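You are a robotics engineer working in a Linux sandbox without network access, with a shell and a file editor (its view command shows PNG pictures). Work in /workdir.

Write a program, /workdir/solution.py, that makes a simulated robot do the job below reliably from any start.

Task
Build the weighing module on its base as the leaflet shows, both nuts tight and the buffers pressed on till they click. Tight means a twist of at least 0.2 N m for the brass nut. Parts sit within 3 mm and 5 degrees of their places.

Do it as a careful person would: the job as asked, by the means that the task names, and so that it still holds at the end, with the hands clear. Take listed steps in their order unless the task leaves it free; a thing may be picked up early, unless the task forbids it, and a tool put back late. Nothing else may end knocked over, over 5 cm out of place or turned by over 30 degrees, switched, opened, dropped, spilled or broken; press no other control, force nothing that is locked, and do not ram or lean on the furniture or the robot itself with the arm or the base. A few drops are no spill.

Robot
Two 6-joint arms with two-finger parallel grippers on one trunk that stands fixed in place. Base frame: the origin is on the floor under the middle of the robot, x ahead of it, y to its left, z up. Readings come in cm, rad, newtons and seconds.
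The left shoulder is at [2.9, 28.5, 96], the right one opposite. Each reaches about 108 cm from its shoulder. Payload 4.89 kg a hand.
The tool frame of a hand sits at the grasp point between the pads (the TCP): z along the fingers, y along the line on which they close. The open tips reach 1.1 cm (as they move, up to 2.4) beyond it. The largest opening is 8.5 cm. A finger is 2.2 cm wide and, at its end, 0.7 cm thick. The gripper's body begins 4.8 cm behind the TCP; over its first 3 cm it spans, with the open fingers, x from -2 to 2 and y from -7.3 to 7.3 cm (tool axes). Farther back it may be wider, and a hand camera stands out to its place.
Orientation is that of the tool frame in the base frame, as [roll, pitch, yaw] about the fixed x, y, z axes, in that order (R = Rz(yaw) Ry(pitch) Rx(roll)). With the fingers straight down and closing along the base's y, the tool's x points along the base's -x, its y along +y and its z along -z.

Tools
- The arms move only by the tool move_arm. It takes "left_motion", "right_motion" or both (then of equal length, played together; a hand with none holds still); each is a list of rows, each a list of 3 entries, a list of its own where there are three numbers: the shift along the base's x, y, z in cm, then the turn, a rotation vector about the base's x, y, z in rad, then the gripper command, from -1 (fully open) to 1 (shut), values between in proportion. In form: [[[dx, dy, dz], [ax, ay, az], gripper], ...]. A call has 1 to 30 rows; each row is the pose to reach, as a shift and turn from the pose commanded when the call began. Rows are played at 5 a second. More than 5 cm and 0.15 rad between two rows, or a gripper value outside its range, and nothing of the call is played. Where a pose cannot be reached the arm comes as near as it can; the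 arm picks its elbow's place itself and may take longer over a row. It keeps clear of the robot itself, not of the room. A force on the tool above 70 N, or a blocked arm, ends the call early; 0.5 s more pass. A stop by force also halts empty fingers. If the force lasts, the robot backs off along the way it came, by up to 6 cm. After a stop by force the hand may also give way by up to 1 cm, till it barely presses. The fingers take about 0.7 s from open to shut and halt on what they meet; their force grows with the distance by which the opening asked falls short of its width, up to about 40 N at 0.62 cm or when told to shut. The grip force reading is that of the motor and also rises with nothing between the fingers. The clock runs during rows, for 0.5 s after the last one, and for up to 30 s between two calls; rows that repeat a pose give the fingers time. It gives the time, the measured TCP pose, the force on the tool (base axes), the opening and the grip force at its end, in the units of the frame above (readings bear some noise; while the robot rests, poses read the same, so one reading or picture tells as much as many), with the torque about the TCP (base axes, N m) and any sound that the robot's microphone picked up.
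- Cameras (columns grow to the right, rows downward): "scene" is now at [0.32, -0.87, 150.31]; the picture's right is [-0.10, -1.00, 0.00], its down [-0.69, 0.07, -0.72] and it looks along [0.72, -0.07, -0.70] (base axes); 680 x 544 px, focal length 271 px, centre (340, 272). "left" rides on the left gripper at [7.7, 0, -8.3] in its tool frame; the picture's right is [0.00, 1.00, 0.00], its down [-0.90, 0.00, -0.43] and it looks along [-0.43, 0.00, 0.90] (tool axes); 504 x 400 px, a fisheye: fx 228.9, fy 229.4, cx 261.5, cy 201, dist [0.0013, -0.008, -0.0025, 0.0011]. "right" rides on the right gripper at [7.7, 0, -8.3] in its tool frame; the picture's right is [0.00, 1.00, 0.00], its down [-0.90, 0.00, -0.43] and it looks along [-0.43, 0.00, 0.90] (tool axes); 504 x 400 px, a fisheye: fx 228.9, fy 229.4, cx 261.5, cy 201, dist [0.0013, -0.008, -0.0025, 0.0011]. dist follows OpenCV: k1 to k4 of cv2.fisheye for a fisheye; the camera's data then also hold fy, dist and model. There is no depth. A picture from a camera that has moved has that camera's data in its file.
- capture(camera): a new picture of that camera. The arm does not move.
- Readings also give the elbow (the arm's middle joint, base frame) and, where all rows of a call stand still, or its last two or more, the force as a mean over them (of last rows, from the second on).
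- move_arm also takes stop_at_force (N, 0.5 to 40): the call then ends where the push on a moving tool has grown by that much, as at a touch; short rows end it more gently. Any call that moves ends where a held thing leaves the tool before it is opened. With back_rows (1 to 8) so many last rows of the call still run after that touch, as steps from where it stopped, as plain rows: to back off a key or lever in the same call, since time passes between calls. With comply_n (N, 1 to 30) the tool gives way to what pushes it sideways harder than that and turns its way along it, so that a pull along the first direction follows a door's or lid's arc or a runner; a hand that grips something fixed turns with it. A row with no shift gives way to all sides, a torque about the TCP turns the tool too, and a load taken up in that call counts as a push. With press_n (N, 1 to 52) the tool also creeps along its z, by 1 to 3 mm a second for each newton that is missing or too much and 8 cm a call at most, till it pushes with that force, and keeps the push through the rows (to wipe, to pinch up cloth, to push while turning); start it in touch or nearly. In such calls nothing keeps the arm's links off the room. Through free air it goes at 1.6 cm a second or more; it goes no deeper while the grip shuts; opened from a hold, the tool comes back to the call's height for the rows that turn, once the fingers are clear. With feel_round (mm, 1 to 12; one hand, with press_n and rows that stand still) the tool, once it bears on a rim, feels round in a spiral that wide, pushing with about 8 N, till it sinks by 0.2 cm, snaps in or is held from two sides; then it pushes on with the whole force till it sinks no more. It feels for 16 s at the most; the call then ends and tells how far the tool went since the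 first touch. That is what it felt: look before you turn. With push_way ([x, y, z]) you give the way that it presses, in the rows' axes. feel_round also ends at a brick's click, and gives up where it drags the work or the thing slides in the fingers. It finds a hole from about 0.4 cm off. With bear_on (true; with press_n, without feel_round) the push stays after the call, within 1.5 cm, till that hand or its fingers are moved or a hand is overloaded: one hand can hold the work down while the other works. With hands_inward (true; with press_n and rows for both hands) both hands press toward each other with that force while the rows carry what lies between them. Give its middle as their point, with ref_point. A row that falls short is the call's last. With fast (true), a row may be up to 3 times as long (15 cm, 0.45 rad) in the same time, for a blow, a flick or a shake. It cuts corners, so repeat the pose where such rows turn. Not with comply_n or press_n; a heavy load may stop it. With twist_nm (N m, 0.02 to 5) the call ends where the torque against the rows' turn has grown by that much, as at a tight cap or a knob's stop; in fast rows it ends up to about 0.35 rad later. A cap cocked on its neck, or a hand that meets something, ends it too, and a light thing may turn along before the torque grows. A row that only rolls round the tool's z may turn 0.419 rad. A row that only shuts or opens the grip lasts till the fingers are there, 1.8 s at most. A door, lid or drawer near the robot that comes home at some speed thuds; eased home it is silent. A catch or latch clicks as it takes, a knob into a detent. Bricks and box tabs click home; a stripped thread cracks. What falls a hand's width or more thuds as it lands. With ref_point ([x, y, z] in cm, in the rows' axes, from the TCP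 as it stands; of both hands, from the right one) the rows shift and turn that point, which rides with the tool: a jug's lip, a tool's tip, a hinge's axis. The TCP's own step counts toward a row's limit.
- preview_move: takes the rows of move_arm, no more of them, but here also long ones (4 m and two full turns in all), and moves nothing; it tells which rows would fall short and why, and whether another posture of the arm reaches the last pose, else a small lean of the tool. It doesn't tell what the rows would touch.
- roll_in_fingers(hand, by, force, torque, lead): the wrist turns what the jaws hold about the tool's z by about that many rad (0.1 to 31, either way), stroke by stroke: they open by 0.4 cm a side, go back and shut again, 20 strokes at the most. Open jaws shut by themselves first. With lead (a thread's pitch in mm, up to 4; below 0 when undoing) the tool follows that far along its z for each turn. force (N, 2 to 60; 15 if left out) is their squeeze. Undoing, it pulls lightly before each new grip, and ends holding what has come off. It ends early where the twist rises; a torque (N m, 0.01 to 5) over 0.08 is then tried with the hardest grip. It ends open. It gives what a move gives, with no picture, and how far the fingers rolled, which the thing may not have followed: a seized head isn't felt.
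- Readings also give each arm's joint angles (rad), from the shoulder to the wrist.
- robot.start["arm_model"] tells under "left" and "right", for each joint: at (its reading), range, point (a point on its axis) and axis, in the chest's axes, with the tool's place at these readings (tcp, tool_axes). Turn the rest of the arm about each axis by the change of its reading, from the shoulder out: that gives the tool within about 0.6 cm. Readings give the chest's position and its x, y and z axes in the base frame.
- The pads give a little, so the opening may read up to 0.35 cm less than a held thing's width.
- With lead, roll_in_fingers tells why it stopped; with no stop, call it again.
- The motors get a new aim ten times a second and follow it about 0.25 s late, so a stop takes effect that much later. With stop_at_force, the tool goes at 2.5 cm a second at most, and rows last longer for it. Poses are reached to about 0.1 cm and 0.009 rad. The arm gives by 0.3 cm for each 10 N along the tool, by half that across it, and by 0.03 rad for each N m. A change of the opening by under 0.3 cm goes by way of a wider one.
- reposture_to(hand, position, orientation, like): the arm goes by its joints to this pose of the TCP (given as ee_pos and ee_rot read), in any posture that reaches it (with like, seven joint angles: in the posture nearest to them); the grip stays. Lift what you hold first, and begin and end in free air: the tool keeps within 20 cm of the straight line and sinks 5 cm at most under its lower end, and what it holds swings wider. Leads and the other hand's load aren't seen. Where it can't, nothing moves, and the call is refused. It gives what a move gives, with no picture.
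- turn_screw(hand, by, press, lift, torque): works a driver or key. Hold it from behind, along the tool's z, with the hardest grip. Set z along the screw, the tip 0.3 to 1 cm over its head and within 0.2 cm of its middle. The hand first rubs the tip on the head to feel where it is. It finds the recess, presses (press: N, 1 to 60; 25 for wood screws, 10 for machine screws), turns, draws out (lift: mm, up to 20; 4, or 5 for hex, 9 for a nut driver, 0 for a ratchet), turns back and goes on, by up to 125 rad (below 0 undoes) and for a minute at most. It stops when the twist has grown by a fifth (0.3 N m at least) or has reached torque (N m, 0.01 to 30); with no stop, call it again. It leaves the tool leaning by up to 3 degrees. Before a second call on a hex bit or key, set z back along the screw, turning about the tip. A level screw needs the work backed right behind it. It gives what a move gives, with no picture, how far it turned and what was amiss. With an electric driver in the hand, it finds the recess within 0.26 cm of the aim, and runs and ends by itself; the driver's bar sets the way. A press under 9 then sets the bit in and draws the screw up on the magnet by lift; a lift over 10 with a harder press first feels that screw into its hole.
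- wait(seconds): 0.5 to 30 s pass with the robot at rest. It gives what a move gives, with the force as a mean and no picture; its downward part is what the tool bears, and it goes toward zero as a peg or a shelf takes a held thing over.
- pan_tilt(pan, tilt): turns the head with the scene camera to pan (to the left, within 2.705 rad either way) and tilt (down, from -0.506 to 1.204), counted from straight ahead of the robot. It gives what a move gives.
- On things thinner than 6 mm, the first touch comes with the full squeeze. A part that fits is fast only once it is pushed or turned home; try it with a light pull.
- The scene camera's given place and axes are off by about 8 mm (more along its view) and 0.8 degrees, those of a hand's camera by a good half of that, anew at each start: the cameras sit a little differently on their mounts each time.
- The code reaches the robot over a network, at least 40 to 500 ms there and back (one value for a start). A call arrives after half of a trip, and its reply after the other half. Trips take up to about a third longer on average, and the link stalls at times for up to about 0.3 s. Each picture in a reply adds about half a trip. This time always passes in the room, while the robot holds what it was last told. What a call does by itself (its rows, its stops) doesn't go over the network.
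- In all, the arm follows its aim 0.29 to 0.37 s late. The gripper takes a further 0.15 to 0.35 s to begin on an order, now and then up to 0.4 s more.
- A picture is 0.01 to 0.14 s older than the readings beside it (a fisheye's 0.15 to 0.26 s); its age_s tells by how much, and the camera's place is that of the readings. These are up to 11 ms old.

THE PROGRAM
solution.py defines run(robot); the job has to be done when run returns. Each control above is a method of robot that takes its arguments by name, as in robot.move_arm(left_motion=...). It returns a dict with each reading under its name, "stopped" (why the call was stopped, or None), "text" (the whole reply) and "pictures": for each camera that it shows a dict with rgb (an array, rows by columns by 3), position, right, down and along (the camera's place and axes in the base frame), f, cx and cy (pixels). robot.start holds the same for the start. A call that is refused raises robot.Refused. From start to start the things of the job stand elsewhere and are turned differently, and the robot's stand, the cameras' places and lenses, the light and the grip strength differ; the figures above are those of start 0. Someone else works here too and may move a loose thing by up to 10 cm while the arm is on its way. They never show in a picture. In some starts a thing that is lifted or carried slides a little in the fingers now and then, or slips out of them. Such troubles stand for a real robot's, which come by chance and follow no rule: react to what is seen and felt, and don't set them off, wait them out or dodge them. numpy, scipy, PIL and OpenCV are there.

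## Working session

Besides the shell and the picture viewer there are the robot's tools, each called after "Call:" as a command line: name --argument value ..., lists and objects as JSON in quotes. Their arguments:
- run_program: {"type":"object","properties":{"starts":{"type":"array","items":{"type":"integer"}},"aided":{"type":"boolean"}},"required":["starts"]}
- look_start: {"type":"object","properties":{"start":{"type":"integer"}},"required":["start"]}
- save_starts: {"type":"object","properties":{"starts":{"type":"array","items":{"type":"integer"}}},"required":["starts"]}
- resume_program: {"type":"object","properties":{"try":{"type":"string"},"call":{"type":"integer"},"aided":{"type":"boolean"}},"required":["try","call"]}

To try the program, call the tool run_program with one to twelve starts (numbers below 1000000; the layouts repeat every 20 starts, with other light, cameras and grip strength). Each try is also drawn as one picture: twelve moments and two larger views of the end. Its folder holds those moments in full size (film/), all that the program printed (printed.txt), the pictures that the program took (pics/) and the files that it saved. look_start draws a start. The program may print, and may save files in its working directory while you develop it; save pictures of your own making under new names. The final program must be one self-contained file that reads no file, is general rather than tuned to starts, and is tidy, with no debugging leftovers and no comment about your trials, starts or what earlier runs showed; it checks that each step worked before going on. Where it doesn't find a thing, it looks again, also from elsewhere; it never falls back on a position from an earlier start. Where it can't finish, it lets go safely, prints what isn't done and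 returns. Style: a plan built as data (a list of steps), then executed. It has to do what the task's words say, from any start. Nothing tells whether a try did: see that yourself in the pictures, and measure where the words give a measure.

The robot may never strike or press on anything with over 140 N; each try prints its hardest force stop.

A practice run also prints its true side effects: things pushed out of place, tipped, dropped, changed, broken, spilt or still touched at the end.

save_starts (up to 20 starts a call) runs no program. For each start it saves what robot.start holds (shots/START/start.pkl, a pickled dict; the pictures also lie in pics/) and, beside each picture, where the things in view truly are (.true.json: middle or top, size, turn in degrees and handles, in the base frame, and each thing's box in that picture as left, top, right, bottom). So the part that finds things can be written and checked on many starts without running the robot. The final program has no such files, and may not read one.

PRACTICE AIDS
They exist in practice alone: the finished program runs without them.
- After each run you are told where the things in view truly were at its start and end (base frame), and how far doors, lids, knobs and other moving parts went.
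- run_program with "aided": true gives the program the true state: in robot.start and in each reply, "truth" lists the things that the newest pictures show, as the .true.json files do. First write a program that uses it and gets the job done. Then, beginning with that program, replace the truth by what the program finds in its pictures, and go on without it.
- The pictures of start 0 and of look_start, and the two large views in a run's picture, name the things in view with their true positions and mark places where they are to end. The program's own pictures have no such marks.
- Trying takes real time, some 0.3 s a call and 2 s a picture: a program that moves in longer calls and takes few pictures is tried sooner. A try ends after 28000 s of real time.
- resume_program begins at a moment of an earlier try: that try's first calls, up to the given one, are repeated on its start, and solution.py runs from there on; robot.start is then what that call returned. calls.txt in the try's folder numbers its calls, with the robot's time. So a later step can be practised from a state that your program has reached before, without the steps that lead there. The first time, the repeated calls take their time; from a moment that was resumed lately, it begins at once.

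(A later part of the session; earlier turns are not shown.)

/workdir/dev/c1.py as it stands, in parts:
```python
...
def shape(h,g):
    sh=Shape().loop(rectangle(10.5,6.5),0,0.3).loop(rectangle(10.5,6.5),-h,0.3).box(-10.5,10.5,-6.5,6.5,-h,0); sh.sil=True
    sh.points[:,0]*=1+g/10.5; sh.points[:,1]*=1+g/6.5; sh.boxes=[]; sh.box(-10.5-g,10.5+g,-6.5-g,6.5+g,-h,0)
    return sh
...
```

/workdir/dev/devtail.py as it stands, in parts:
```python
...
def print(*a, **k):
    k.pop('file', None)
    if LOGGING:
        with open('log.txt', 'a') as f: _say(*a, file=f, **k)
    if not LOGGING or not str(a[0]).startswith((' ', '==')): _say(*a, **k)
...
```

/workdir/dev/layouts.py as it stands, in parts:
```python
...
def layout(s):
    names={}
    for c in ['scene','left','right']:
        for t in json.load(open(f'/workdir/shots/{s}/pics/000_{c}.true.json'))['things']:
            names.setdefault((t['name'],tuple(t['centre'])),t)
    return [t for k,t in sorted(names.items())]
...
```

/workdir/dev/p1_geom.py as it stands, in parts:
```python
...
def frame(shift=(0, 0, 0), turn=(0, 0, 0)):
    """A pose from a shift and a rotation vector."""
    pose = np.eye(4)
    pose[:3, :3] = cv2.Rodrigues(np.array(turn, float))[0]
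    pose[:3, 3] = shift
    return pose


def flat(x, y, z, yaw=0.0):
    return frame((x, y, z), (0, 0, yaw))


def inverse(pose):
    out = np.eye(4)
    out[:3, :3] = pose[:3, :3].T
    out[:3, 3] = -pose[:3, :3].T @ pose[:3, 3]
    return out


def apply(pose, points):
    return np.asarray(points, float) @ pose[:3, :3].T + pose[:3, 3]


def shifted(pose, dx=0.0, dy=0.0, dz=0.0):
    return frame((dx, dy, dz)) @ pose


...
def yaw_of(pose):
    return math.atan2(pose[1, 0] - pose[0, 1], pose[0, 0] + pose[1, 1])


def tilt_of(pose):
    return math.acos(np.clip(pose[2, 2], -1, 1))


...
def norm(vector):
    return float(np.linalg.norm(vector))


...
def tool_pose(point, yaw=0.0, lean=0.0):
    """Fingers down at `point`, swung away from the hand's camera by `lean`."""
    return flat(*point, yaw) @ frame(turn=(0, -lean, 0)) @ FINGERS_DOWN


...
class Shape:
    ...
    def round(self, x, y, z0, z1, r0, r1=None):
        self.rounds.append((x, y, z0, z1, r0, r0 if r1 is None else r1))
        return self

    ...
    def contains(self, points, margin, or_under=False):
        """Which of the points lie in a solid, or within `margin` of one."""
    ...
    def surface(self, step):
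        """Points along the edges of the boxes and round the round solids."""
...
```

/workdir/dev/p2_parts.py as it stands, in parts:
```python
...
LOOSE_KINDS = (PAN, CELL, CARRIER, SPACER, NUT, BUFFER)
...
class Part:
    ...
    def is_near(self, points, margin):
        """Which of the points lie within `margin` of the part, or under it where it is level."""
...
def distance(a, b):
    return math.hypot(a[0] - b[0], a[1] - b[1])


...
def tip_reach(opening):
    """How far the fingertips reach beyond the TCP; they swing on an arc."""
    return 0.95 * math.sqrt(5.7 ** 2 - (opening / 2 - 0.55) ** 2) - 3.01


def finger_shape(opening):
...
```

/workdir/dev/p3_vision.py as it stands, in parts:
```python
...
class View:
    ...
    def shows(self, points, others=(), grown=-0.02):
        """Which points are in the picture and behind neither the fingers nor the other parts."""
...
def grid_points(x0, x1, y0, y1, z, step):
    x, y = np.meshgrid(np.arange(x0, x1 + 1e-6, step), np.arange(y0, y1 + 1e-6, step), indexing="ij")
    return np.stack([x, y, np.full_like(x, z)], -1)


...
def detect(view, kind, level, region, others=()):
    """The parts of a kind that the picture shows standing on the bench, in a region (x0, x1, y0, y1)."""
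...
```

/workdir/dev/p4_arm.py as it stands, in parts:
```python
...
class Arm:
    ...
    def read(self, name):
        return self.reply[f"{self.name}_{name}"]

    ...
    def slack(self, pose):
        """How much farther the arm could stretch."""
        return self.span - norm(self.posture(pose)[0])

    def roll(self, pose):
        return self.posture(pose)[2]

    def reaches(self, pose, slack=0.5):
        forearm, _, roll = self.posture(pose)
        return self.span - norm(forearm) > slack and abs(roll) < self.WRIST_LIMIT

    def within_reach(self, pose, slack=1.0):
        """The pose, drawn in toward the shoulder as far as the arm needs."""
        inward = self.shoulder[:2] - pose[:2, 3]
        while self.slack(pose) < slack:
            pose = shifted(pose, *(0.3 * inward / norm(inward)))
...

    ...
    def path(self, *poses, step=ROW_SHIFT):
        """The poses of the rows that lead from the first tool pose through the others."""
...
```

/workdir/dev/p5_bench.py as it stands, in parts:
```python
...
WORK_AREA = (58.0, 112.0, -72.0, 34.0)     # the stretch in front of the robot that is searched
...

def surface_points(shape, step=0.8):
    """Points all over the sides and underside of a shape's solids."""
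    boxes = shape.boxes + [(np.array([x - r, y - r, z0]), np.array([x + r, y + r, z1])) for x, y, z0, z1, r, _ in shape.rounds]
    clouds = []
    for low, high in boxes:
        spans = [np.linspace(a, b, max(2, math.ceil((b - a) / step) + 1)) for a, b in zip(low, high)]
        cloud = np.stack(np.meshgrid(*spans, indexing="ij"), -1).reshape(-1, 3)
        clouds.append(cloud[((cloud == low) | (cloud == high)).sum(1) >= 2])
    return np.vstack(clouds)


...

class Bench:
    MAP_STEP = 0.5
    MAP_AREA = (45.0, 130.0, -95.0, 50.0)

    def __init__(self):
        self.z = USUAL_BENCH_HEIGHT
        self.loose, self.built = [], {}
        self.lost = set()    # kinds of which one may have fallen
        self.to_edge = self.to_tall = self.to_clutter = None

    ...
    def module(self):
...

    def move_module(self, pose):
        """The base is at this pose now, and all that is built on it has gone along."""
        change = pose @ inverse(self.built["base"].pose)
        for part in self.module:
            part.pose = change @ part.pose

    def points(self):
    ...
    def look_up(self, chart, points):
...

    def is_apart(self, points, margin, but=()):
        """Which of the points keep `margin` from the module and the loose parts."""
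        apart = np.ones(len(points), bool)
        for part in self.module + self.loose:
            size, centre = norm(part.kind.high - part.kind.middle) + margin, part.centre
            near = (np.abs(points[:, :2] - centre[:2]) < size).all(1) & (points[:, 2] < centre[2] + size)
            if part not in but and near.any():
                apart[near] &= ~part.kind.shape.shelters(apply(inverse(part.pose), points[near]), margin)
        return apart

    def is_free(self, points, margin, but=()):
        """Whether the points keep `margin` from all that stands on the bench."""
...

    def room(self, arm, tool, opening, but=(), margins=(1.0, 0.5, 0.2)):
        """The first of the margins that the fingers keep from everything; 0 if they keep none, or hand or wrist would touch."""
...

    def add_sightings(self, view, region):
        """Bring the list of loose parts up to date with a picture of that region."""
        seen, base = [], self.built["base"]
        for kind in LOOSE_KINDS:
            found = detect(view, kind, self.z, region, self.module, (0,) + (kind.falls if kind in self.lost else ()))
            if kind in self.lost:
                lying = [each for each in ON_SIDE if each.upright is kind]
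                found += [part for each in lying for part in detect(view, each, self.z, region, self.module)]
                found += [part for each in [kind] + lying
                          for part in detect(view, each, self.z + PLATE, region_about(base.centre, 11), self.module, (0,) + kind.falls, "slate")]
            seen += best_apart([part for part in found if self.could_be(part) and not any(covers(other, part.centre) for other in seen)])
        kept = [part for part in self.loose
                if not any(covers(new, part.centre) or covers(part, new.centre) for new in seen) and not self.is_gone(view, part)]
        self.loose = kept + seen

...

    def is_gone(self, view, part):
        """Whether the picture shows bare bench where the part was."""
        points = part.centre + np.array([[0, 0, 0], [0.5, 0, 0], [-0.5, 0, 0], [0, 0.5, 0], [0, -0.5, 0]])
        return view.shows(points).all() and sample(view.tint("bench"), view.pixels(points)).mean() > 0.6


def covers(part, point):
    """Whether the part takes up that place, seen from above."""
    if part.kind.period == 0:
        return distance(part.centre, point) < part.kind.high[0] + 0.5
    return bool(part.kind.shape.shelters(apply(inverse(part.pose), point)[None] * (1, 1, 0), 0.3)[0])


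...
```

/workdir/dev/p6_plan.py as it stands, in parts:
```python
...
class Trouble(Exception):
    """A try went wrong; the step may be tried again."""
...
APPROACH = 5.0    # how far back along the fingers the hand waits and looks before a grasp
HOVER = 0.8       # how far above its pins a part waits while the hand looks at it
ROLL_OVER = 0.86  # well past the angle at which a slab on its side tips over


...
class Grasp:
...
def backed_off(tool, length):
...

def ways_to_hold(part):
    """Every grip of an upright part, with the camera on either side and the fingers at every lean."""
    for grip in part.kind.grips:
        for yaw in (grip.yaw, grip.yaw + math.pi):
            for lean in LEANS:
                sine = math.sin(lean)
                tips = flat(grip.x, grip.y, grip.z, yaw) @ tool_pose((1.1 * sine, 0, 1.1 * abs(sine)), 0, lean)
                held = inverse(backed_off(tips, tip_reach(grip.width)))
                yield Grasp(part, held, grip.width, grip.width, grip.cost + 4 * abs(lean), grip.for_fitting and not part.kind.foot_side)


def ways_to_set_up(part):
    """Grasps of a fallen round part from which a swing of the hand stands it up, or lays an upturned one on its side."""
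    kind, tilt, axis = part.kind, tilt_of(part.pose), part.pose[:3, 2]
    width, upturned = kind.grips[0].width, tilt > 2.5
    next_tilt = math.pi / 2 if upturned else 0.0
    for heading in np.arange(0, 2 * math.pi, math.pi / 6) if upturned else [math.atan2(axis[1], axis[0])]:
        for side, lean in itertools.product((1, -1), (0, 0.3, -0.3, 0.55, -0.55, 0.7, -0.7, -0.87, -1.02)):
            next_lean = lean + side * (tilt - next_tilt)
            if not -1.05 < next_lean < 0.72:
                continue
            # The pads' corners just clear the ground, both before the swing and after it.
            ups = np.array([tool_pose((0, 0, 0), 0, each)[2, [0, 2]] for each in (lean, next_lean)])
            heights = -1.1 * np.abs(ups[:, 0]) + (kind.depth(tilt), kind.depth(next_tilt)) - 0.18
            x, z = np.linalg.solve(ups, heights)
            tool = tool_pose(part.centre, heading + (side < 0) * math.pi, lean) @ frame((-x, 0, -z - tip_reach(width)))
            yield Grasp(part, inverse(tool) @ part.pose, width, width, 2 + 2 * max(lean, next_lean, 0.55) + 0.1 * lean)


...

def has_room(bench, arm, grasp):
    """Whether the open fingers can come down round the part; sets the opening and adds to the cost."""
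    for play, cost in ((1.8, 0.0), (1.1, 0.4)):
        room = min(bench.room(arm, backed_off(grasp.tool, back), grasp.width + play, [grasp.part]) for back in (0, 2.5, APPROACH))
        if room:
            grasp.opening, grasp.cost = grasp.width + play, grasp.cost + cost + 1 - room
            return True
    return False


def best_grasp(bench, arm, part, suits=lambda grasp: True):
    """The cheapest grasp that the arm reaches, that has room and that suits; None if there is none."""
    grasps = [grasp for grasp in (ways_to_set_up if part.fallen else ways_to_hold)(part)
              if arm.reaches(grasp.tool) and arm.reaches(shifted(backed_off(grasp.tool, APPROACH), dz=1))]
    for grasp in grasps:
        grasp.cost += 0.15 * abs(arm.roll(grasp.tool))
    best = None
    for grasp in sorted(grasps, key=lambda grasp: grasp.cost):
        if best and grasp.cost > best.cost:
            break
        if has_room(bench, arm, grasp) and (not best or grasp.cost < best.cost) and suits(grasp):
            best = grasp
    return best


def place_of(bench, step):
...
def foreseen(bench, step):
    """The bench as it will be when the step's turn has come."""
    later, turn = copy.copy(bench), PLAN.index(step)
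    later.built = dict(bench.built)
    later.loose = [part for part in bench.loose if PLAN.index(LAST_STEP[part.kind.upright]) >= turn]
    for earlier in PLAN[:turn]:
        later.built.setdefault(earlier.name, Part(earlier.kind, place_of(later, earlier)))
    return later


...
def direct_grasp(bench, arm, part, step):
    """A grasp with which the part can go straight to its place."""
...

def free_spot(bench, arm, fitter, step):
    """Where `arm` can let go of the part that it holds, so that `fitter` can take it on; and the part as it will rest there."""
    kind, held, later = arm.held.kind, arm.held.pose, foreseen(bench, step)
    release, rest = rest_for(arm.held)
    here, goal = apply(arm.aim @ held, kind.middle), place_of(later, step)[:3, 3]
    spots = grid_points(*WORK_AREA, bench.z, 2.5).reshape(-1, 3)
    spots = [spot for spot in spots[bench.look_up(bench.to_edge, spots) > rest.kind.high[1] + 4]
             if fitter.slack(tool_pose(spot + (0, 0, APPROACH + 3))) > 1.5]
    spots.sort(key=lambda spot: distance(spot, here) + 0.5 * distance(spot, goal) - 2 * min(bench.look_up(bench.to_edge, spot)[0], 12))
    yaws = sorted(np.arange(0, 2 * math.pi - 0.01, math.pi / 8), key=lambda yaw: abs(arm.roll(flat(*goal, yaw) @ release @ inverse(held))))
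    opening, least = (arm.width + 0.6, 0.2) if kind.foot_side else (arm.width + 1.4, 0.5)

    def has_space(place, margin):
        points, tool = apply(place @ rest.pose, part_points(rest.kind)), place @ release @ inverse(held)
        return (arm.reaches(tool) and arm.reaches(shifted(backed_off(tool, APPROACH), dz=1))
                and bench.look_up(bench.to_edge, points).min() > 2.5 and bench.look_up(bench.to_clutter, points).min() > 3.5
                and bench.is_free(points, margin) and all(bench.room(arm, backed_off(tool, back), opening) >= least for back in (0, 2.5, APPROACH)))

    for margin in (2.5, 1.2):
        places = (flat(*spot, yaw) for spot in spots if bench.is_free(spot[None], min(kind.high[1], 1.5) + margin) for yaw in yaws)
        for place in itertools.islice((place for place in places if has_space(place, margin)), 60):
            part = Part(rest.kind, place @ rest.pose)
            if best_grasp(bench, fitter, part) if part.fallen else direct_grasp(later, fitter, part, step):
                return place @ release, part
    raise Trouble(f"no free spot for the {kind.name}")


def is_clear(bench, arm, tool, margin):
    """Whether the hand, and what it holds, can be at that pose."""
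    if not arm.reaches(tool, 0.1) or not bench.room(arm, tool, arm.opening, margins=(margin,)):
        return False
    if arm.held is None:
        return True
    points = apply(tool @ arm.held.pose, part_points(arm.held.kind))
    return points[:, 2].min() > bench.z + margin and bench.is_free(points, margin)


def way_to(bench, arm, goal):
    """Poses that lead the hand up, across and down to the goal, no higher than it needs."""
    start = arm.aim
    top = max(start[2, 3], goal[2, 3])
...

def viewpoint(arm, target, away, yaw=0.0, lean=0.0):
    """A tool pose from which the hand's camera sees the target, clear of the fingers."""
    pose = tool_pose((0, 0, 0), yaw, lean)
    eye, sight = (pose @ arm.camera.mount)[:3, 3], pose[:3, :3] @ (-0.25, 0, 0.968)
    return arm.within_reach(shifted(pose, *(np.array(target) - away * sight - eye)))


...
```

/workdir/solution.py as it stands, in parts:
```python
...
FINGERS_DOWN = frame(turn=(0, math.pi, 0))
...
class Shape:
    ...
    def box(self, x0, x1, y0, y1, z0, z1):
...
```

```bash
cd /workdir/dev && cat devtail.py lib.py t4.py build.py show.py log.sh lg.sh
```

```text
# ======================= development harness (not part of the final program)
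import pickle, io, os, sys, time, traceback, json
np.set_printoptions(precision=3, suppress=True, linewidth=200)
_say = print
def print(*a, **k):
    k.pop('file', None)
    if LOGGING:
        with open('log.txt', 'a') as f: _say(*a, file=f, **k)
    if not LOGGING or not str(a[0]).startswith((' ', '==')): _say(*a, **k)
LOGGING = CALL0 is not None
_kn = lambda k: k.name + (str(k.foot_side) if k.foot_side else '')
_KINDS = {_kn(k): k for k in LOOSE_KINDS + (BASE,) + ON_SIDE}
class _Spy:
    def __init__(s, robot): s.r = robot; s.start = robot.start; s.Refused = robot.Refused; s.n = CALL0; s.pics = 0; s.truth = None; s.t0 = time.time()
    def __getattr__(s, name):
        f = getattr(s.r, name)
        def g(**kw):
            if s.n > 640: raise RuntimeError('call budget')
            r = f(**kw); s.n += 1
            h = kw.get('hand') or ('left' if 'left_motion' in kw else 'right')
            if name == 'capture': s.pics += 1; s.truth = r.get('truth')
            elif h + '_ee_pos' in r and VERBOSE:
                o = {k: v for k, v in kw.items() if 'motion' not in k}
                print(f"  [{s.n}] t={r['time']} {name} {h[0]} n={len(kw.get(h + '_motion', []))} {o or ''} p={r[h + '_ee_pos']} r={r[h + '_ee_rot']} F={r.get(h + '_mean force') or r[h + '_ft_force']} M={r[h + '_moment']} w={r[h + '_grip_width']} g={r[h + '_gripper_force']}", r['stopped'] or '',
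                      {k: v for k, v in r.items() if not k.startswith(('left', 'right', 'chest', 'head')) and k not in ('time', 'text', 'stopped', 'pictures', 'truth')} or '')
                if name != 'move_arm' or set(o) - {'stop_at_force'} or r['stopped'] or 'sound' in r['text'].lower(): print('     TEXT', ' | '.join(l for l in r['text'].split('\n') if not l.startswith(('left', 'right', 'chest', 'head', 'time'))))
            return r
        return g
class _P(pickle.Pickler):
    def persistent_id(s, o):
        if isinstance(o, Kind): return 'K' + _kn(o)
        if isinstance(o, _Spy): return 'R'
        if isinstance(o, type) and o.__name__ in ('Job', 'Arm', 'Bench', 'Part', 'Camera', 'Grasp', 'Step'): return 'C' + o.__name__
class _U(pickle.Unpickler):
    robot = None
    def persistent_load(s, p): return _KINDS[p[1:]] if p[0] == 'K' else s.robot if p == 'R' else globals()[p[1:]]
def _save(o, fn):
    with open(fn, 'wb') as f: _P(f).dump(o)
def _load(fn, robot=None):
    u = _U(open(fn, 'rb')); u.robot = robot; return u.load()
def _d(p): return f"({p[0, 3]:.2f},{p[1, 3]:.2f},{p[2, 3]:.2f}) yaw {math.degrees(yaw_of(p)):.1f} tilt {math.degrees(tilt_of(p)):.1f}"
def _strip(job):
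    for a in (job.left, job.right): a.reply = {k: v for k, v in a.reply.items() if k != 'pictures'}
def _wrap(cls, name, before=None, after=None):
    if not hasattr(cls, name): return
    f = getattr(cls, name)
    def g(s, *a, **k):
        c = before(s, *a) if before else None
        try: r = f(s, *a, **k)
        except Trouble as e:
            if not getattr(e, 'shown', 0): print(f'!! Trouble in {name} at call {s.robot.n}: {e}'); e.shown = 1
            raise
        if after: after(s, r, c, *a)
        return r
    setattr(cls, name, g)
def _ck(s, label):
    _strip(s); _save(s, f'ck_{s.robot.n}.pkl'); print(f'== {label} (checkpoint {s.robot.n})')
def _after_look(s, v, c, arm):
    _strip(s); pic = dict(v.lens); pic['rgb'] = cv2.imencode('.png', np.ascontiguousarray(pic['rgb']))[1]
    _save((pic, arm.name, s, sys._getframe(2).f_code.co_name), f'look_{s.robot.n}.pkl')
    if VERBOSE: print(f'  [{s.robot.n}] look {arm.name} for {sys._getframe(2).f_code.co_name}')
    if s.robot.truth:
        T = s.robot.truth; T = T['things'] if isinstance(T, dict) else T
        near = [t for t in T if 'centre' in t and (distance(t['centre'], arm.aim[:3, 3]) < 9 or t.get('tilt', 0) > 3) and t['name'] == getattr(s, 'now', '') and 'centre' in t]
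        print('  truth', '; '.join(f"{t['name']} {t['centre']} yaw {t.get('yaw')} tilt {t.get('tilt')}" for t in near))
def _stock(s, *a):
    print('  loose:', '; '.join(f'{_kn(p.kind).split()[-1]} ({p.centre[0]:.1f},{p.centre[1]:.1f}) {math.degrees(yaw_of(p.pose)):.0f} s{p.score:.2f}' + (f' tilt {math.degrees(tilt_of(p.pose)):.0f}' if tilt_of(p.pose) > .1 else '') for p in s.bench.loose))
_wrap(Job, 'look', None, _after_look)
_wrap(Job, 'fit_part', lambda s, st: (setattr(s, 'now', st.kind.name), _ck(s, st.name)))
_wrap(Job, 'line_up', lambda s, st: _ck(s, 'line_up ' + st.name), lambda s, r, c, st: None)
_wrap(Job, 'take_stock', None, _stock)
_wrap(Job, 'calibrate', None, lambda s, r, c, V, *a: print('  calibrated', V[0].camera.correction[:3, 3], turn_between(np.eye(4), V[0].camera.correction), 'base', _d(s.bench.built['base'].pose), 'mount', V[0].camera.mount[:3, 3], 'agree', [round(agreement(v, BASE, s.bench.built['base'].pose, s.bench.loose)[0], 2) for v in V]))
_wrap(Job, 'choose', None, lambda s, r, c, *a: print('  choose', r[0].name, 'direct' if r[2] else 'MOVE', _kn(r[1].part.kind), _d(r[1].part.pose), f'cost {r[1].cost:.2f} lean {math.acos(min(1, -r[1].tool[2, 2])):.2f} w {r[1].width} open {r[1].opening:.1f}'))
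_wrap(Job, 'sight', None, lambda s, r, c, arm, p: print('  sight', r, _d(p.pose)))
_wrap(Job, 'pick', None, lambda s, r, c, arm, g: print('  pick', r, arm.opening))
_wrap(Job, 'measure_hold', lambda s, arm: arm.held.pose.copy(), lambda s, r, c, arm: print('  hold moved', (arm.held.pose[:3, 3] - c[:3, 3]), turn_between(c, arm.held.pose), 'agree %.2f %.2f' % agreement(r, arm.held.kind, r.tool @ arm.held.pose), 'centre', Part(arm.held.kind, r.tool @ arm.held.pose).centre.round(2)))
_wrap(Job, 'lower', None, lambda s, r, c, st, home, f: print('  lower gap %.2f' % (s.right.pose[2, 3] - home[2, 3])))
for _n in ('slip', 'lay', 'click', 'screw'): _wrap(Job, _n, None, lambda s, r, c, st, home: print('  fitted, off home', s.right.pose[:3, 3] - home[:3, 3], turn_between(home, s.right.pose)))
_wrap(Job, 'track_base', lambda s, *a: s.bench.built['base'].pose.copy(), lambda s, r, c, *a: print('  base moved', _d(inverse(c) @ s.bench.built['base'].pose)) if norm((c - s.bench.built['base'].pose)[:3, 3]) > 0.05 else None)
_wrap(Job, 'search', None, _stock)
_wrap(Job, 'recover', lambda s, *a: bool(s.left.held or s.right.held), lambda s, r, c, *a: _stock(s) if c else None)
_wrap(Job, 'inspect', None, lambda s, r, c, st, *a: print('  inspect', st.name, 'err', _d(r), 'score %.2f' % s.bench.built[st.name].score, 'in base frame', _d(inverse(s.bench.built['base'].pose) @ s.bench.built[st.name].pose), 'world', _d(s.bench.built[st.name].pose)) if st.name in s.bench.built else None)
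for _n in ('travel', 'pick', 'fetch', 'put_down', 'find_base'): _wrap(Job, _n)
_real_run = run
def run(robot):
    spy = _Spy(robot)
    try:
        if RESUME:
            job = _load(RESUME, spy)
            for a in (job.left, job.right):
                if a.name + '_ee_pos' in robot.start: a.reply = robot.start
            experiment(job)
        elif 'experiment' in globals():
            experiment(Job(spy))
        else:
            _real_run(spy)
    except Exception:
        print(traceback.format_exc(limit=-3))
    print('calls', spy.n, 'pictures', spy.pics, 'cpu', round(time.process_time()), 'real', round(time.time() - spy.t0))
import glob,pickle,json,time,sys
for _f in sorted(glob.glob('/workdir/dev/p[0-9]_*.py')): exec(compile(open(_f).read(),_f,'exec'))
np.set_printoptions(precision=3,suppress=True,linewidth=170)
BP=grid_points(62,104,-60,24,74,1.0).reshape(-1,3)
def tool_of(r,h): return frame(r[h+'_ee_pos'],Rotation.from_euler('xyz',r[h+'_ee_rot']).as_rotvec())
def draw(view,parts,z=2,crop=True,pad=10):
    im=cv2.resize(np.clip(view.image*[130,150,140],0,255).astype(np.uint8)[:,:,::-1],None,fx=z,fy=z,interpolation=cv2.INTER_CUBIC); U=[]
    for p in parts:
        e=expected_edges(view,p.kind.shape,p.pose,()); U.append(e.pixels)
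        for u in e.pixels: cv2.circle(im,(int((u[0]+.5)*z),int((u[1]+.5)*z)),1 if z>2 else 0,(0,255,255),-1)
    if crop and U and len(np.vstack(U)):
        U=np.vstack(U); lo=np.maximum(U.min(0)-pad,0)*z; hi=(U.max(0)+pad)*z; im=im[int(lo[1]):int(hi[1]),int(lo[0]):int(hi[0])]
    return im[::-1,::-1]
def sheet(ims,cols,fn='/workdir/v/z.png'):
    h=max(i.shape[0] for i in ims); w=max(i.shape[1] for i in ims)
    out=np.zeros((h*((len(ims)+cols-1)//cols),w*cols,3),np.uint8)
    for k,i in enumerate(ims): out[k//cols*h:k//cols*h+i.shape[0],k%cols*w:k%cols*w+i.shape[1]]=i if i.ndim==3 else i[...,None]
    cv2.imwrite(fn,out)
VERBOSE=False;RESUME=None;CALL0=None
_t=open('/workdir/dev/devtail.py').read(); exec(_t[:_t.index("_wrap(Job, 'look'")])
def rundir(run):
    r,_,s=str(run).partition('_'); return glob.glob(f'/workdir/runs/{int(r):03d}_start{s or "*"}')[0]
def load_look(run,n):
    fn=f'{rundir(run)}/look_{n}.pkl'
    pic,name,job,why=_load(fn); pic['rgb']=cv2.imdecode(pic['rgb'],1); arm=getattr(job,name)
    return View(pic,arm.camera,arm.opening,job.bench.points()),job,arm,why
def looks(run): return sorted(int(f.split('_')[-1][:-4]) for f in glob.glob(f'{rundir(run)}/look_*.pkl'))
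exec(open('/workdir/dev/lib.py').read())
from layouts import layout
BASES={1:(85.2,-11),6:(85.2,-16),9:(85.2,-16),10:(85.2,-11),11:(85.2,-16),12:(90.2,-11),13:(90.2,-21),14:(85.2,-16),16:(85.2,-11)}
def setup(s):
    class R: start=pickle.load(open(f'/workdir/shots/{s}/start.pkl','rb'))
    job=Job(R); b=job.bench
    for t in layout(s):
        if t['name']=='module base': BASES[s]=t['centre'][:2]
        if t['name'] in _KINDS: b.loose.append(Part(_KINDS[t['name']],flat(*t['centre'][:2],74,np.radians(t['yaw']))))
    bx,by=BASES[s]; b.built['base']=Part(BASE,flat(bx,by,74,-math.pi/2))
    P=grid_points(*b.MAP_AREA,74,b.MAP_STEP)
    b.to_edge=np.maximum(0,np.minimum(P[...,0]-(bx-25),by+38-P[...,1]))
    b.to_clutter=np.maximum(0,P[...,1]+65+(by+11)*0); b.to_tall=np.hypot(np.maximum(0,bx+18-P[...,0]),np.maximum(0,np.abs(P[...,1]-by)-21))
    return job
if __name__=='__main__':
  for s in map(int,sys.argv[1:]) if sys.argv[1:] else range(20):
    job=setup(s); b=job.bench; out=[]; t0=time.time()
    for st in PLAN:
        try:
            for k in range(5):
                arm,g,direct=job.choose(st); b.loose.remove(g.part)
                lean=math.acos(min(1,-g.tool[2,2]))
                if direct:
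                    seat=seat_for(b,arm,st,g.held,g.width); b.built[st.name]=Part(st.kind,seat); out.append(f'{st.kind.name.split()[-1][:3]}{lean:.1f}'); break
                arm.held=Part(g.part.kind,g.held); arm.aim=g.tool; arm.width=g.width
                sp,_p=free_spot(b,arm,job.right,st if st.kind is g.part.kind else LAST_STEP[g.part.kind]); arm.held=None
                if sp is None: raise Trouble('no spot')
                out.append(f'[{arm.name[0]}{lean:.1f} w{g.width}>{sp[0,3]:.0f},{sp[1,3]:.0f}]'); b.loose.append(Part(g.part.kind,sp))
        except Trouble as e:
            out.append(f'FAIL({st.name}: {e})'); b.built[st.name]=Part(st.kind,place_of(b,st))
    print(s,' '.join(out),'%.0fs'%(time.time()-t0))
import sys,glob,re
# build.py final | dev [exp.py] [checkpoint] [-q]
src=''.join(open(f).read() for f in sorted(glob.glob('/workdir/dev/p[0-9]_*.py')))
a=[x for x in sys.argv[1:] if x!='-q']
if a[0]=='dev':
    ck=a[2] if len(a)>2 else None
    src+=f"\nVERBOSE={'-q' not in sys.argv}\nRESUME={ck!r}\nCALL0={int(re.search(r'ck_(\d+)',ck).group(1)) if ck else 0}\n"+open('/workdir/dev/devtail.py').read()
    if len(a)>1 and a[1]!='-': src+=open(a[1]).read()
compile(src,'solution.py','exec')
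open('/workdir/solution.py','w').write(src)
print(len(src.splitlines()),'lines')
exec(open('/workdir/dev/lib.py').read())
# show.py run zoom cols n1 n2 ...   (whole pictures with the job's idea drawn in)
run,z,cols=sys.argv[1],float(sys.argv[2]),int(sys.argv[3]); ims=[]
for n in sys.argv[4:]:
    raw=n.endswith('r'); n=int(n.rstrip('r'))
    v,job,arm,why=load_look(run,n); parts=job.bench.module+job.bench.loose
    if arm.held: parts=parts+[Part(arm.held.kind,v.tool@arm.held.pose)]
    im=draw(v,[] if raw else parts,z=z,crop=False).copy(); im=im[int(90*z):,int(40*z):int(464*z)].copy()
    cv2.putText(im,str(n),(5,18),0,0.6,(0,0,255),2); ims.append(im)
sheet(ims,cols)
#!/bin/bash
# log.sh run_start [pattern] [width]
r=${1%%_*}; s=${1##*_}
cat /workdir/runs/$(printf %03d $r)_start$s/log.txt | grep -v '^     TEXT *$' | grep -v 'TEXT stopped in row [0-9]* (right hand): the force on the tool changed' | sed -E "s/move_arm //; s/; the commanded pose.*//; s/'stop_at_force'/saf/; s/the force on the tool changed by as much as was asked/FORCE/g; s/ \((right|left) hand\)//g; s/stopped in row/row/g; s/, 'push_way': \[0, 0, -1\]//; s/it sank and bears again, or is held from two sides/SANK/g" | grep -E "${2:-.}" | cut -c1-${3:-300}
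#!/bin/bash
# lg.sh run_start from to [pattern]: compact log between two call numbers
./log.sh $1 . 600 | awk -v a=$2 -v b=$3 'match($0,/^  \[[0-9]+\]/){n=substr($0,4,RLENGTH-4)+0} n>=a && n<=b' | grep -v -E '^     TEXT (row|the right|fingers)|^  truth $|^[a-z ]+[0-9]?: the |look (right|left) for' | grep -E "${4:-.}" | sed -E 's/ g=[0-9.]+//; s/t=([0-9]+)\.[0-9] ([rl]) n=[0-9]+ +/t\1 \2 /; s/.press_n.: ([0-9]+), .feel_round.: /FEEL\1 /; s/the right tool went since the first touch/went/; s/, /,/g; s/ r=\[/ r[/; s/ p=\[/ [/' | cut -c1-${5:-200}
```

```bash
cd /workdir/dev && python - <<'E'
import collections
from layouts import layout
for s in range(20):
    print(s, dict(collections.Counter(t['name'] for t in layout(s))))
E
cat layouts.py; python -c "import scipy,cv2,numpy; print(scipy.__version__,cv2.__version__,numpy.__version__)"; nproc
```

```text
0 {'brass nut': 2, 'load cell': 1, 'module base': 1, 'pan buffer': 4, 'pan carrier': 1, 'spacer block': 2, 'weighing pan': 1, 'white plug': 1}
1 {'blue plug': 1, 'brass nut': 2, 'green plug': 1, 'load cell': 1, 'pan buffer': 4, 'pan carrier': 1, 'red plug': 1, 'spacer block': 2, 'weighing pan': 1, 'white plug': 1, 'yellow plug': 1}
2 {'brass nut': 2, 'load cell': 1, 'module base': 1, 'pan buffer': 4, 'pan carrier': 1, 'spacer block': 2, 'weighing pan': 1, 'white plug': 1, 'yellow plug': 1}
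3 {'brass nut': 2, 'green plug': 1, 'load cell': 1, 'module base': 1, 'pan buffer': 4, 'pan carrier': 1, 'red plug': 1, 'spacer block': 2, 'weighing pan': 1, 'white plug': 1, 'yellow plug': 1}
4 {'brass nut': 2, 'load cell': 1, 'module base': 1, 'pan buffer': 4, 'pan carrier': 1, 'spacer block': 2, 'weighing pan': 1, 'white plug': 1}
5 {'brass nut': 2, 'load cell': 1, 'module base': 1, 'pan buffer': 4, 'pan carrier': 1, 'spacer block': 2, 'weighing pan': 1, 'white plug': 1}
6 {'brass nut': 2, 'load cell': 1, 'pan buffer': 4, 'pan carrier': 1, 'spacer block': 2, 'weighing pan': 1}
7 {'brass nut': 2, 'load cell': 1, 'module base': 1, 'pan buffer': 4, 'pan carrier': 1, 'spacer block': 2, 'weighing pan': 1, 'white plug': 1, 'yellow plug': 1}
8 {'brass nut': 2, 'green plug': 1, 'load cell': 1, 'module base': 1, 'pan buffer': 4, 'pan carrier': 1, 'red plug': 1, 'spacer block': 2, 'weighing pan': 1, 'white plug': 1, 'yellow plug': 1}
9 {'blue plug': 1, 'brass nut': 2, 'green plug': 1, 'load cell': 1, 'pan buffer': 4, 'pan carrier': 1, 'red plug': 1, 'spacer block': 2, 'weighing pan': 1, 'white plug': 1, 'yellow plug': 1}
10 {'brass nut': 2, 'green plug': 1, 'load cell': 1, 'pan buffer': 4, 'pan carrier': 1, 'red plug': 1, 'spacer block': 2, 'weighing pan': 1, 'white plug': 1, 'yellow plug': 1}
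11 {'brass nut': 2, 'green plug': 1, 'load cell': 1, 'pan buffer': 4, 'pan carrier': 1, 'red plug': 1, 'spacer block': 2, 'weighing pan': 1, 'white plug': 1, 'yellow plug': 1}
12 {'blue plug': 1, 'brass nut': 2, 'green plug': 1, 'load cell': 1, 'pan buffer': 4, 'pan carrier': 1, 'red plug': 1, 'spacer block': 2, 'weighing pan': 1, 'white plug': 1, 'yellow plug': 1}
13 {'brass nut': 2, 'load cell': 1, 'pan buffer': 4, 'pan carrier': 1, 'spacer block': 2, 'weighing pan': 1}
14 {'blue plug': 1, 'brass nut': 2, 'green plug': 1, 'load cell': 1, 'pan buffer': 4, 'pan carrier': 1, 'red plug': 1, 'spacer block': 2, 'weighing pan': 1, 'white plug': 1, 'yellow plug': 1}
15 {'brass nut': 2, 'green plug': 1, 'load cell': 1, 'module base': 1, 'pan buffer': 4, 'pan carrier': 1, 'spacer block': 2, 'weighing pan': 1, 'white plug': 1, 'yellow plug': 1}
16 {'brass nut': 2, 'green plug': 1, 'load cell': 1, 'pan buffer': 4, 'pan carrier': 1, 'red plug': 1, 'spacer block': 2, 'weighing pan': 1, 'white plug': 1, 'yellow plug': 1}
17 {'brass nut': 2, 'green plug': 1, 'load cell': 1, 'module base': 1, 'pan buffer': 4, 'pan carrier': 1, 'spacer block': 2, 'weighing pan': 1, 'white plug': 1, 'yellow plug': 1}
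18 {'brass nut': 2, 'load cell': 1, 'module base': 1, 'pan buffer': 4, 'pan carrier': 1, 'spacer block': 2, 'weighing pan': 1, 'white plug': 1, 'yellow plug': 1}
19 {'brass nut': 2, 'load cell': 1, 'module base': 1, 'pan buffer': 4, 'pan carrier': 1, 'spacer block': 2, 'weighing pan': 1}
import json,pickle
def layout(s):
    names={}
    for c in ['scene','left','right']:
        for t in json.load(open(f'/workdir/shots/{s}/pics/000_{c}.true.json'))['things']:
            names.setdefault((t['name'],tuple(t['centre'])),t)
    return [t for k,t in sorted(names.items())]
if __name__=='__main__':
    ab={'spacer block':'S','load cell':'C','pan carrier':'H','weighing pan':'P','brass nut':'N','pan buffer':'b','module base':'BASE'}
    for s in range(20):
        print(s,' '.join('%s(%.0f,%.0f%s)'%(ab[t['name']],*t['centre'][:2],',%d'%t['yaw'] if ab[t['name']] in 'SCHP' else '') for t in layout(s) if t['name'] in ab))
1.16.1 4.12.0 2.3.5
2
```

```bash
cd /workdir/dev && python - <<'E'
import re
s=open('p5_bench.py').read()
a=s.index('def surface_points'); b=s.index('class Bench:')
s=s[:a].rstrip('\n')+'''
HAND_BODY = (Shape().box(-2, 2, -7.3, 7.3, -7.8, -4.8).box(-3.8, 3.8, -6.5, 6.5, -12, -7.8).box(-4, 4, -4, 4, -18, -12)
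             .box(-5.5, 5.5, -5.5, 5.5, -30, -18).box(3, 9.7, -2.2, 2.2, -12, -7).surface(1.3))
WRIST_SIZE = 6.5


@functools.lru_cache(None)
def finger_points(opening):
    return finger_shape(opening).surface(0.6)


def region_about(point, half):
    return point[0] - half, point[0] + half, point[1] - half, point[1] + half


'''+s[b:]
s=s.replace('''        self.lost = set()    # kinds of which one may have fallen
''','''        self.astray = []    # parts that were let go or lost from view, each where it last was
''')
s=s.replace('''        change = pose @ inverse(self.built["base"].pose)
        for part in self.module:
            part.pose = change @ part.pose
''','''        base, pose = self.built["base"], flat(*pose[:3, 3], yaw_of(pose))
        for part in self.module[1:]:
            part.pose = pose @ inverse(base.pose) @ part.pose
        base.pose = pose

    def count(self, kind):
        return sum(part.kind is kind for part in self.module + self.loose)
''')
a=s.index('        for part in self.module + self.loose:\n            size, centre'); b=s.index('        return apart')
s=s[:a]+'''        for part in self.module + self.loose:
            if part not in but:
                apart &= ~part.is_near(points, margin)
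'''+s[b:]
a=s.index('    def add_sightings'); b=s.index('    def is_gone')
s=s[:a]+'''    def add_sightings(self, view, region):
        """Bring the list of standing parts up to date with a picture of that region."""
        def overlaps(part, others):
            return any(other.covers(part.centre) or part.covers(other.centre) for other in others)

        fallen, seen = [part for part in self.loose if part.fallen], []
        for kind in LOOSE_KINDS:
            seen += [part for part in detect(view, kind, self.z, region, self.module + fallen) if not overlaps(part, self.module + fallen + seen)]
        self.loose = [part for part in self.loose if not overlaps(part, seen) and not self.is_gone(view, part)] + seen

'''+s[b:]
a=s.index('def covers(part, point):')
s=s[:a].rstrip('\n')+'\n\n\n'
s=s.replace('''        return view.shows(points).all() and sample''','''        return not part.fallen and view.shows(points).all() and sample''')
open('p5_bench.py','w').write(s)

s=open('p6_plan.py').read()
s=s.replace('''ROLL_OVER = 0.86  # well past the angle at which a slab on its side tips over
''','''STEEP_LEANS = (0, 0.3, -0.3, 0.55, -0.55, 0.7, -0.7, -0.87, -1.02)
SWINGS = np.array([frame(turn=(roll, -lean, 0)) @ FINGERS_DOWN for lean in np.linspace(-1.05, 0.7, 36) for roll in np.linspace(-0.85, 0.85, 35)
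                   if math.hypot(lean / (0.72 if lean > 0 else 1.06), roll / 0.86) < 1])    # in which the hand can set a part down
''')
s=s.replace('''grip.for_fitting and not part.kind.foot_side)''','grip.for_fitting)')
s=s.replace('Every grip of an upright part','Every grip of a standing part')
a=s.index('def ways_to_set_up'); b=s.index('def has_room')
s=s[:a]+'''def release_for(held, width):
    """Over the origin: the tool pose in which a part, so held, is let go as nearly standing as may be."""
    kind = held.kind
    ups = SWINGS[:, 2, :3] @ held.pose[:3, :3]
    pose = SWINGS[np.argmin(np.arccos(np.clip(ups[:, 2], -1, 1)) + 0.15 * np.abs(ups) @ (kind.high - kind.middle))] @ held.pose
    pose = np.eye(4) if tilt_of(pose) < 0.06 else flat(0, 0, 0, -yaw_of(pose)) @ pose
    tool = pose @ inverse(held.pose)
    lowest = min(apply(pose, kind.surface)[:, 2].min(), apply(tool, HAND_BODY)[:, 2].min() - 0.85,
                 *(apply(tool, finger_points(round(width + play, 1)))[:, 2].min() - 0.05 for play in (0, 0.8)))
    return shifted(tool, *-apply(pose, kind.middle)[:2], -lowest)


def ways_to_free(part):
    """Pinches of a part that lies anyhow. Those cost the least that are deep and let the hand stand the part up."""
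    kind = part.kind
    pinches = [((grip.x, grip.y, kind.waist), (-math.sin(grip.yaw), math.cos(grip.yaw), 0), grip.width, grip.cost) for grip in kind.grips]
    pinches += [((x, y, thickness / 2), (0, 0, 1), thickness, 0.5) for x, y, thickness in kind.flat_grips]
    for (point, axis, width, cost), side, lean in itertools.product(pinches, (1, -1), STEEP_LEANS):
        x, y, z = side * part.pose[:3, :3] @ axis
        if abs(z) > 0.65:
            continue
        pads = flat(*apply(part.pose, point), math.atan2(-x, y)) @ frame(turn=(math.asin(z), 0, 0)) @ tool_pose((0, 0, 0), 0, lean)
        for aside, depth in itertools.product((0, 0.5, -0.5, 0.9, -0.9), (0.8, 0.5, 0.25, 0)):
            held = Part(kind, inverse(pads @ frame((aside, 0, depth - tip_reach(width)))) @ part.pose)
            let_go = release_for(held, width) @ held.pose
            fall = apply(let_go, kind.surface)[:, 2].min()
            awkward = cost + 1.5 * abs(z) + 0.8 * abs(lean) + abs(aside) + 1.2 * (0.8 - depth)
            yield Grasp(part, held.pose, width, width, 2 + awkward + 4 * tilt_of(let_go) + 2 * fall)


def shuts_freely(bench, arm, grasp):
    """Whether the fingers meet nothing but the faces that they are to grip."""
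    kind = grasp.part.kind
    for opening, back in itertools.product((grasp.width + 0.4, grasp.opening), (0, 1.5, 3)):
        held = shifted(grasp.held, dz=back)
        if (finger_shape(opening).contains(apply(held, kind.surface), 0.1).any()
                or kind.shape.contains(apply(inverse(held), finger_points(round(opening, 1))), 0.1).any()):
            return False
    return bench.room(arm, grasp.tool, grasp.width, [grasp.part], margins=(0.08,)) > 0


'''+s[b:]
s=s.replace('''            grasp.opening, grasp.cost = grasp.width + play, grasp.cost + cost + 1 - room
            return True
''','''            grasp.opening, grasp.cost = grasp.width + play, grasp.cost + cost + 1 - room
            if not grasp.part.fallen or shuts_freely(bench, arm, grasp):
                return True
''')
s=s.replace('(ways_to_set_up if part.fallen','(ways_to_free if part.fallen')
s=s.replace('LAST_STEP[part.kind.upright]','LAST_STEP[part.kind]')
a=s.index('def free_spot'); b=s.index('def viewpoint(arm')
s=s[:a]+'''def free_spot(bench, arm, fitter, step):
    """A pose on the bench at which `arm` can stand the part that it holds, so that `fitter` can take it on."""
    kind, later, release = arm.held.kind, foreseen(bench, step), release_for(arm.held, arm.width)
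    here, goal = apply(arm.aim @ arm.held.pose, kind.middle), place_of(later, step)[:3, 3]
    spots = grid_points(*WORK_AREA, bench.z, 2.5).reshape(-1, 3)
    spots = [spot for spot in spots[bench.look_up(bench.to_edge, spots) > kind.high[1] + 4]
             if fitter.slack(tool_pose(spot + (0, 0, APPROACH + 3))) > 1.5]
    spots.sort(key=lambda spot: distance(spot, here) + 0.5 * distance(spot, goal) - 2 * min(bench.look_up(bench.to_edge, spot)[0], 12))
    yaws = sorted(np.arange(0, 2 * math.pi - 0.01, math.pi / 8), key=lambda yaw: abs(arm.roll(flat(*goal, yaw) @ release)))
    extent = np.vstack([kind.surface, apply(release @ arm.held.pose, kind.surface)])

    def has_space(place, margin):
        points, tool = apply(place, extent), place @ release
        return (arm.reaches(tool) and arm.reaches(shifted(backed_off(tool, APPROACH), dz=1))
                and bench.look_up(bench.to_edge, points).min() > 2.5 and bench.look_up(bench.to_clutter, points).min() > 3.5
                and bench.is_free(points, margin)
                and all(bench.room(arm, backed_off(tool, back), arm.width + 0.8, margins=(0.8,)) for back in (0, 2.5, APPROACH)))

    for margin in (2.5, 1.2) if tilt_of(release @ arm.held.pose) < 0.06 else (5.0, 2.5):
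        places = (flat(*spot, yaw) for spot in spots if bench.is_free(spot[None], min(kind.high[1], 1.5) + margin) for yaw in yaws)
        for place in itertools.islice((place for place in places if has_space(place, margin)), 60):
            if direct_grasp(later, fitter, Part(kind, place), step):
                return place
    raise Trouble(f"no free spot for the {kind.name}")


def is_clear(bench, arm, tool, margin):
    """Whether the hand, and what it holds, can be at that pose."""
    if not arm.reaches(tool, 0.1) or not bench.room(arm, tool, arm.opening, margins=(margin,)):
        return False
    if arm.held is None:
        return True
    points = apply(tool @ arm.held.pose, arm.held.kind.surface)
    return points[:, 2].min() > bench.z + margin and bench.is_free(points, margin)


def way_to(bench, arm, goal):
    """Poses that lead the hand up, across and down to the goal. A part is carried low, just above the loose ones."""
    start = arm.aim
    line = [start] + arm.path(start, goal, step=1.5)
    floors = np.full(len(line), max(start[2, 3], goal[2, 3]))
    if arm.held:
        tallest = max([part.kind.high[2] for part in bench.loose], default=0) + 0.6
        floors = np.array([pose[2, 3] + bench.z + tallest - apply(pose @ arm.held.pose, arm.held.kind.surface)[:, 2].min() for pose in line])
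        floors[[0, -1]] = np.maximum(floors[[0, -1]], (start[2, 3], goal[2, 3]))

    def at(pose, height):
        return arm.within_reach(shifted(pose, dz=height - pose[2, 3]), 0.2)

    def least_height(pose, floor, margin):
        for height in floor + np.r_[0:8, 8:20:2]:
            raised = at(pose, height)
            near_end = min(norm(raised[:3, 3] - end[:3, 3]) for end in (start, goal)) < 2 * margin + 1
            if is_clear(bench, arm, raised, 0.3 if near_end else margin):
                return height
        return math.inf

    steps_apart = np.abs(np.subtract.outer(*[np.arange(len(line))] * 2))
    for margin in (1.5, 0.6):
        heights = (np.array([least_height(pose, floor, margin) for pose, floor in zip(line, floors)]) - np.maximum(steps_apart - 2, 0)).max(1)
        if np.isfinite(heights).all():
            way = [at(pose, height) for pose, height in zip(line, heights)]
            return way[:-1:2] + [way[-1], goal]
    return None


'''+s[b:]
open('p6_plan.py','w').write(s)
E
```

```text
(no output)
```

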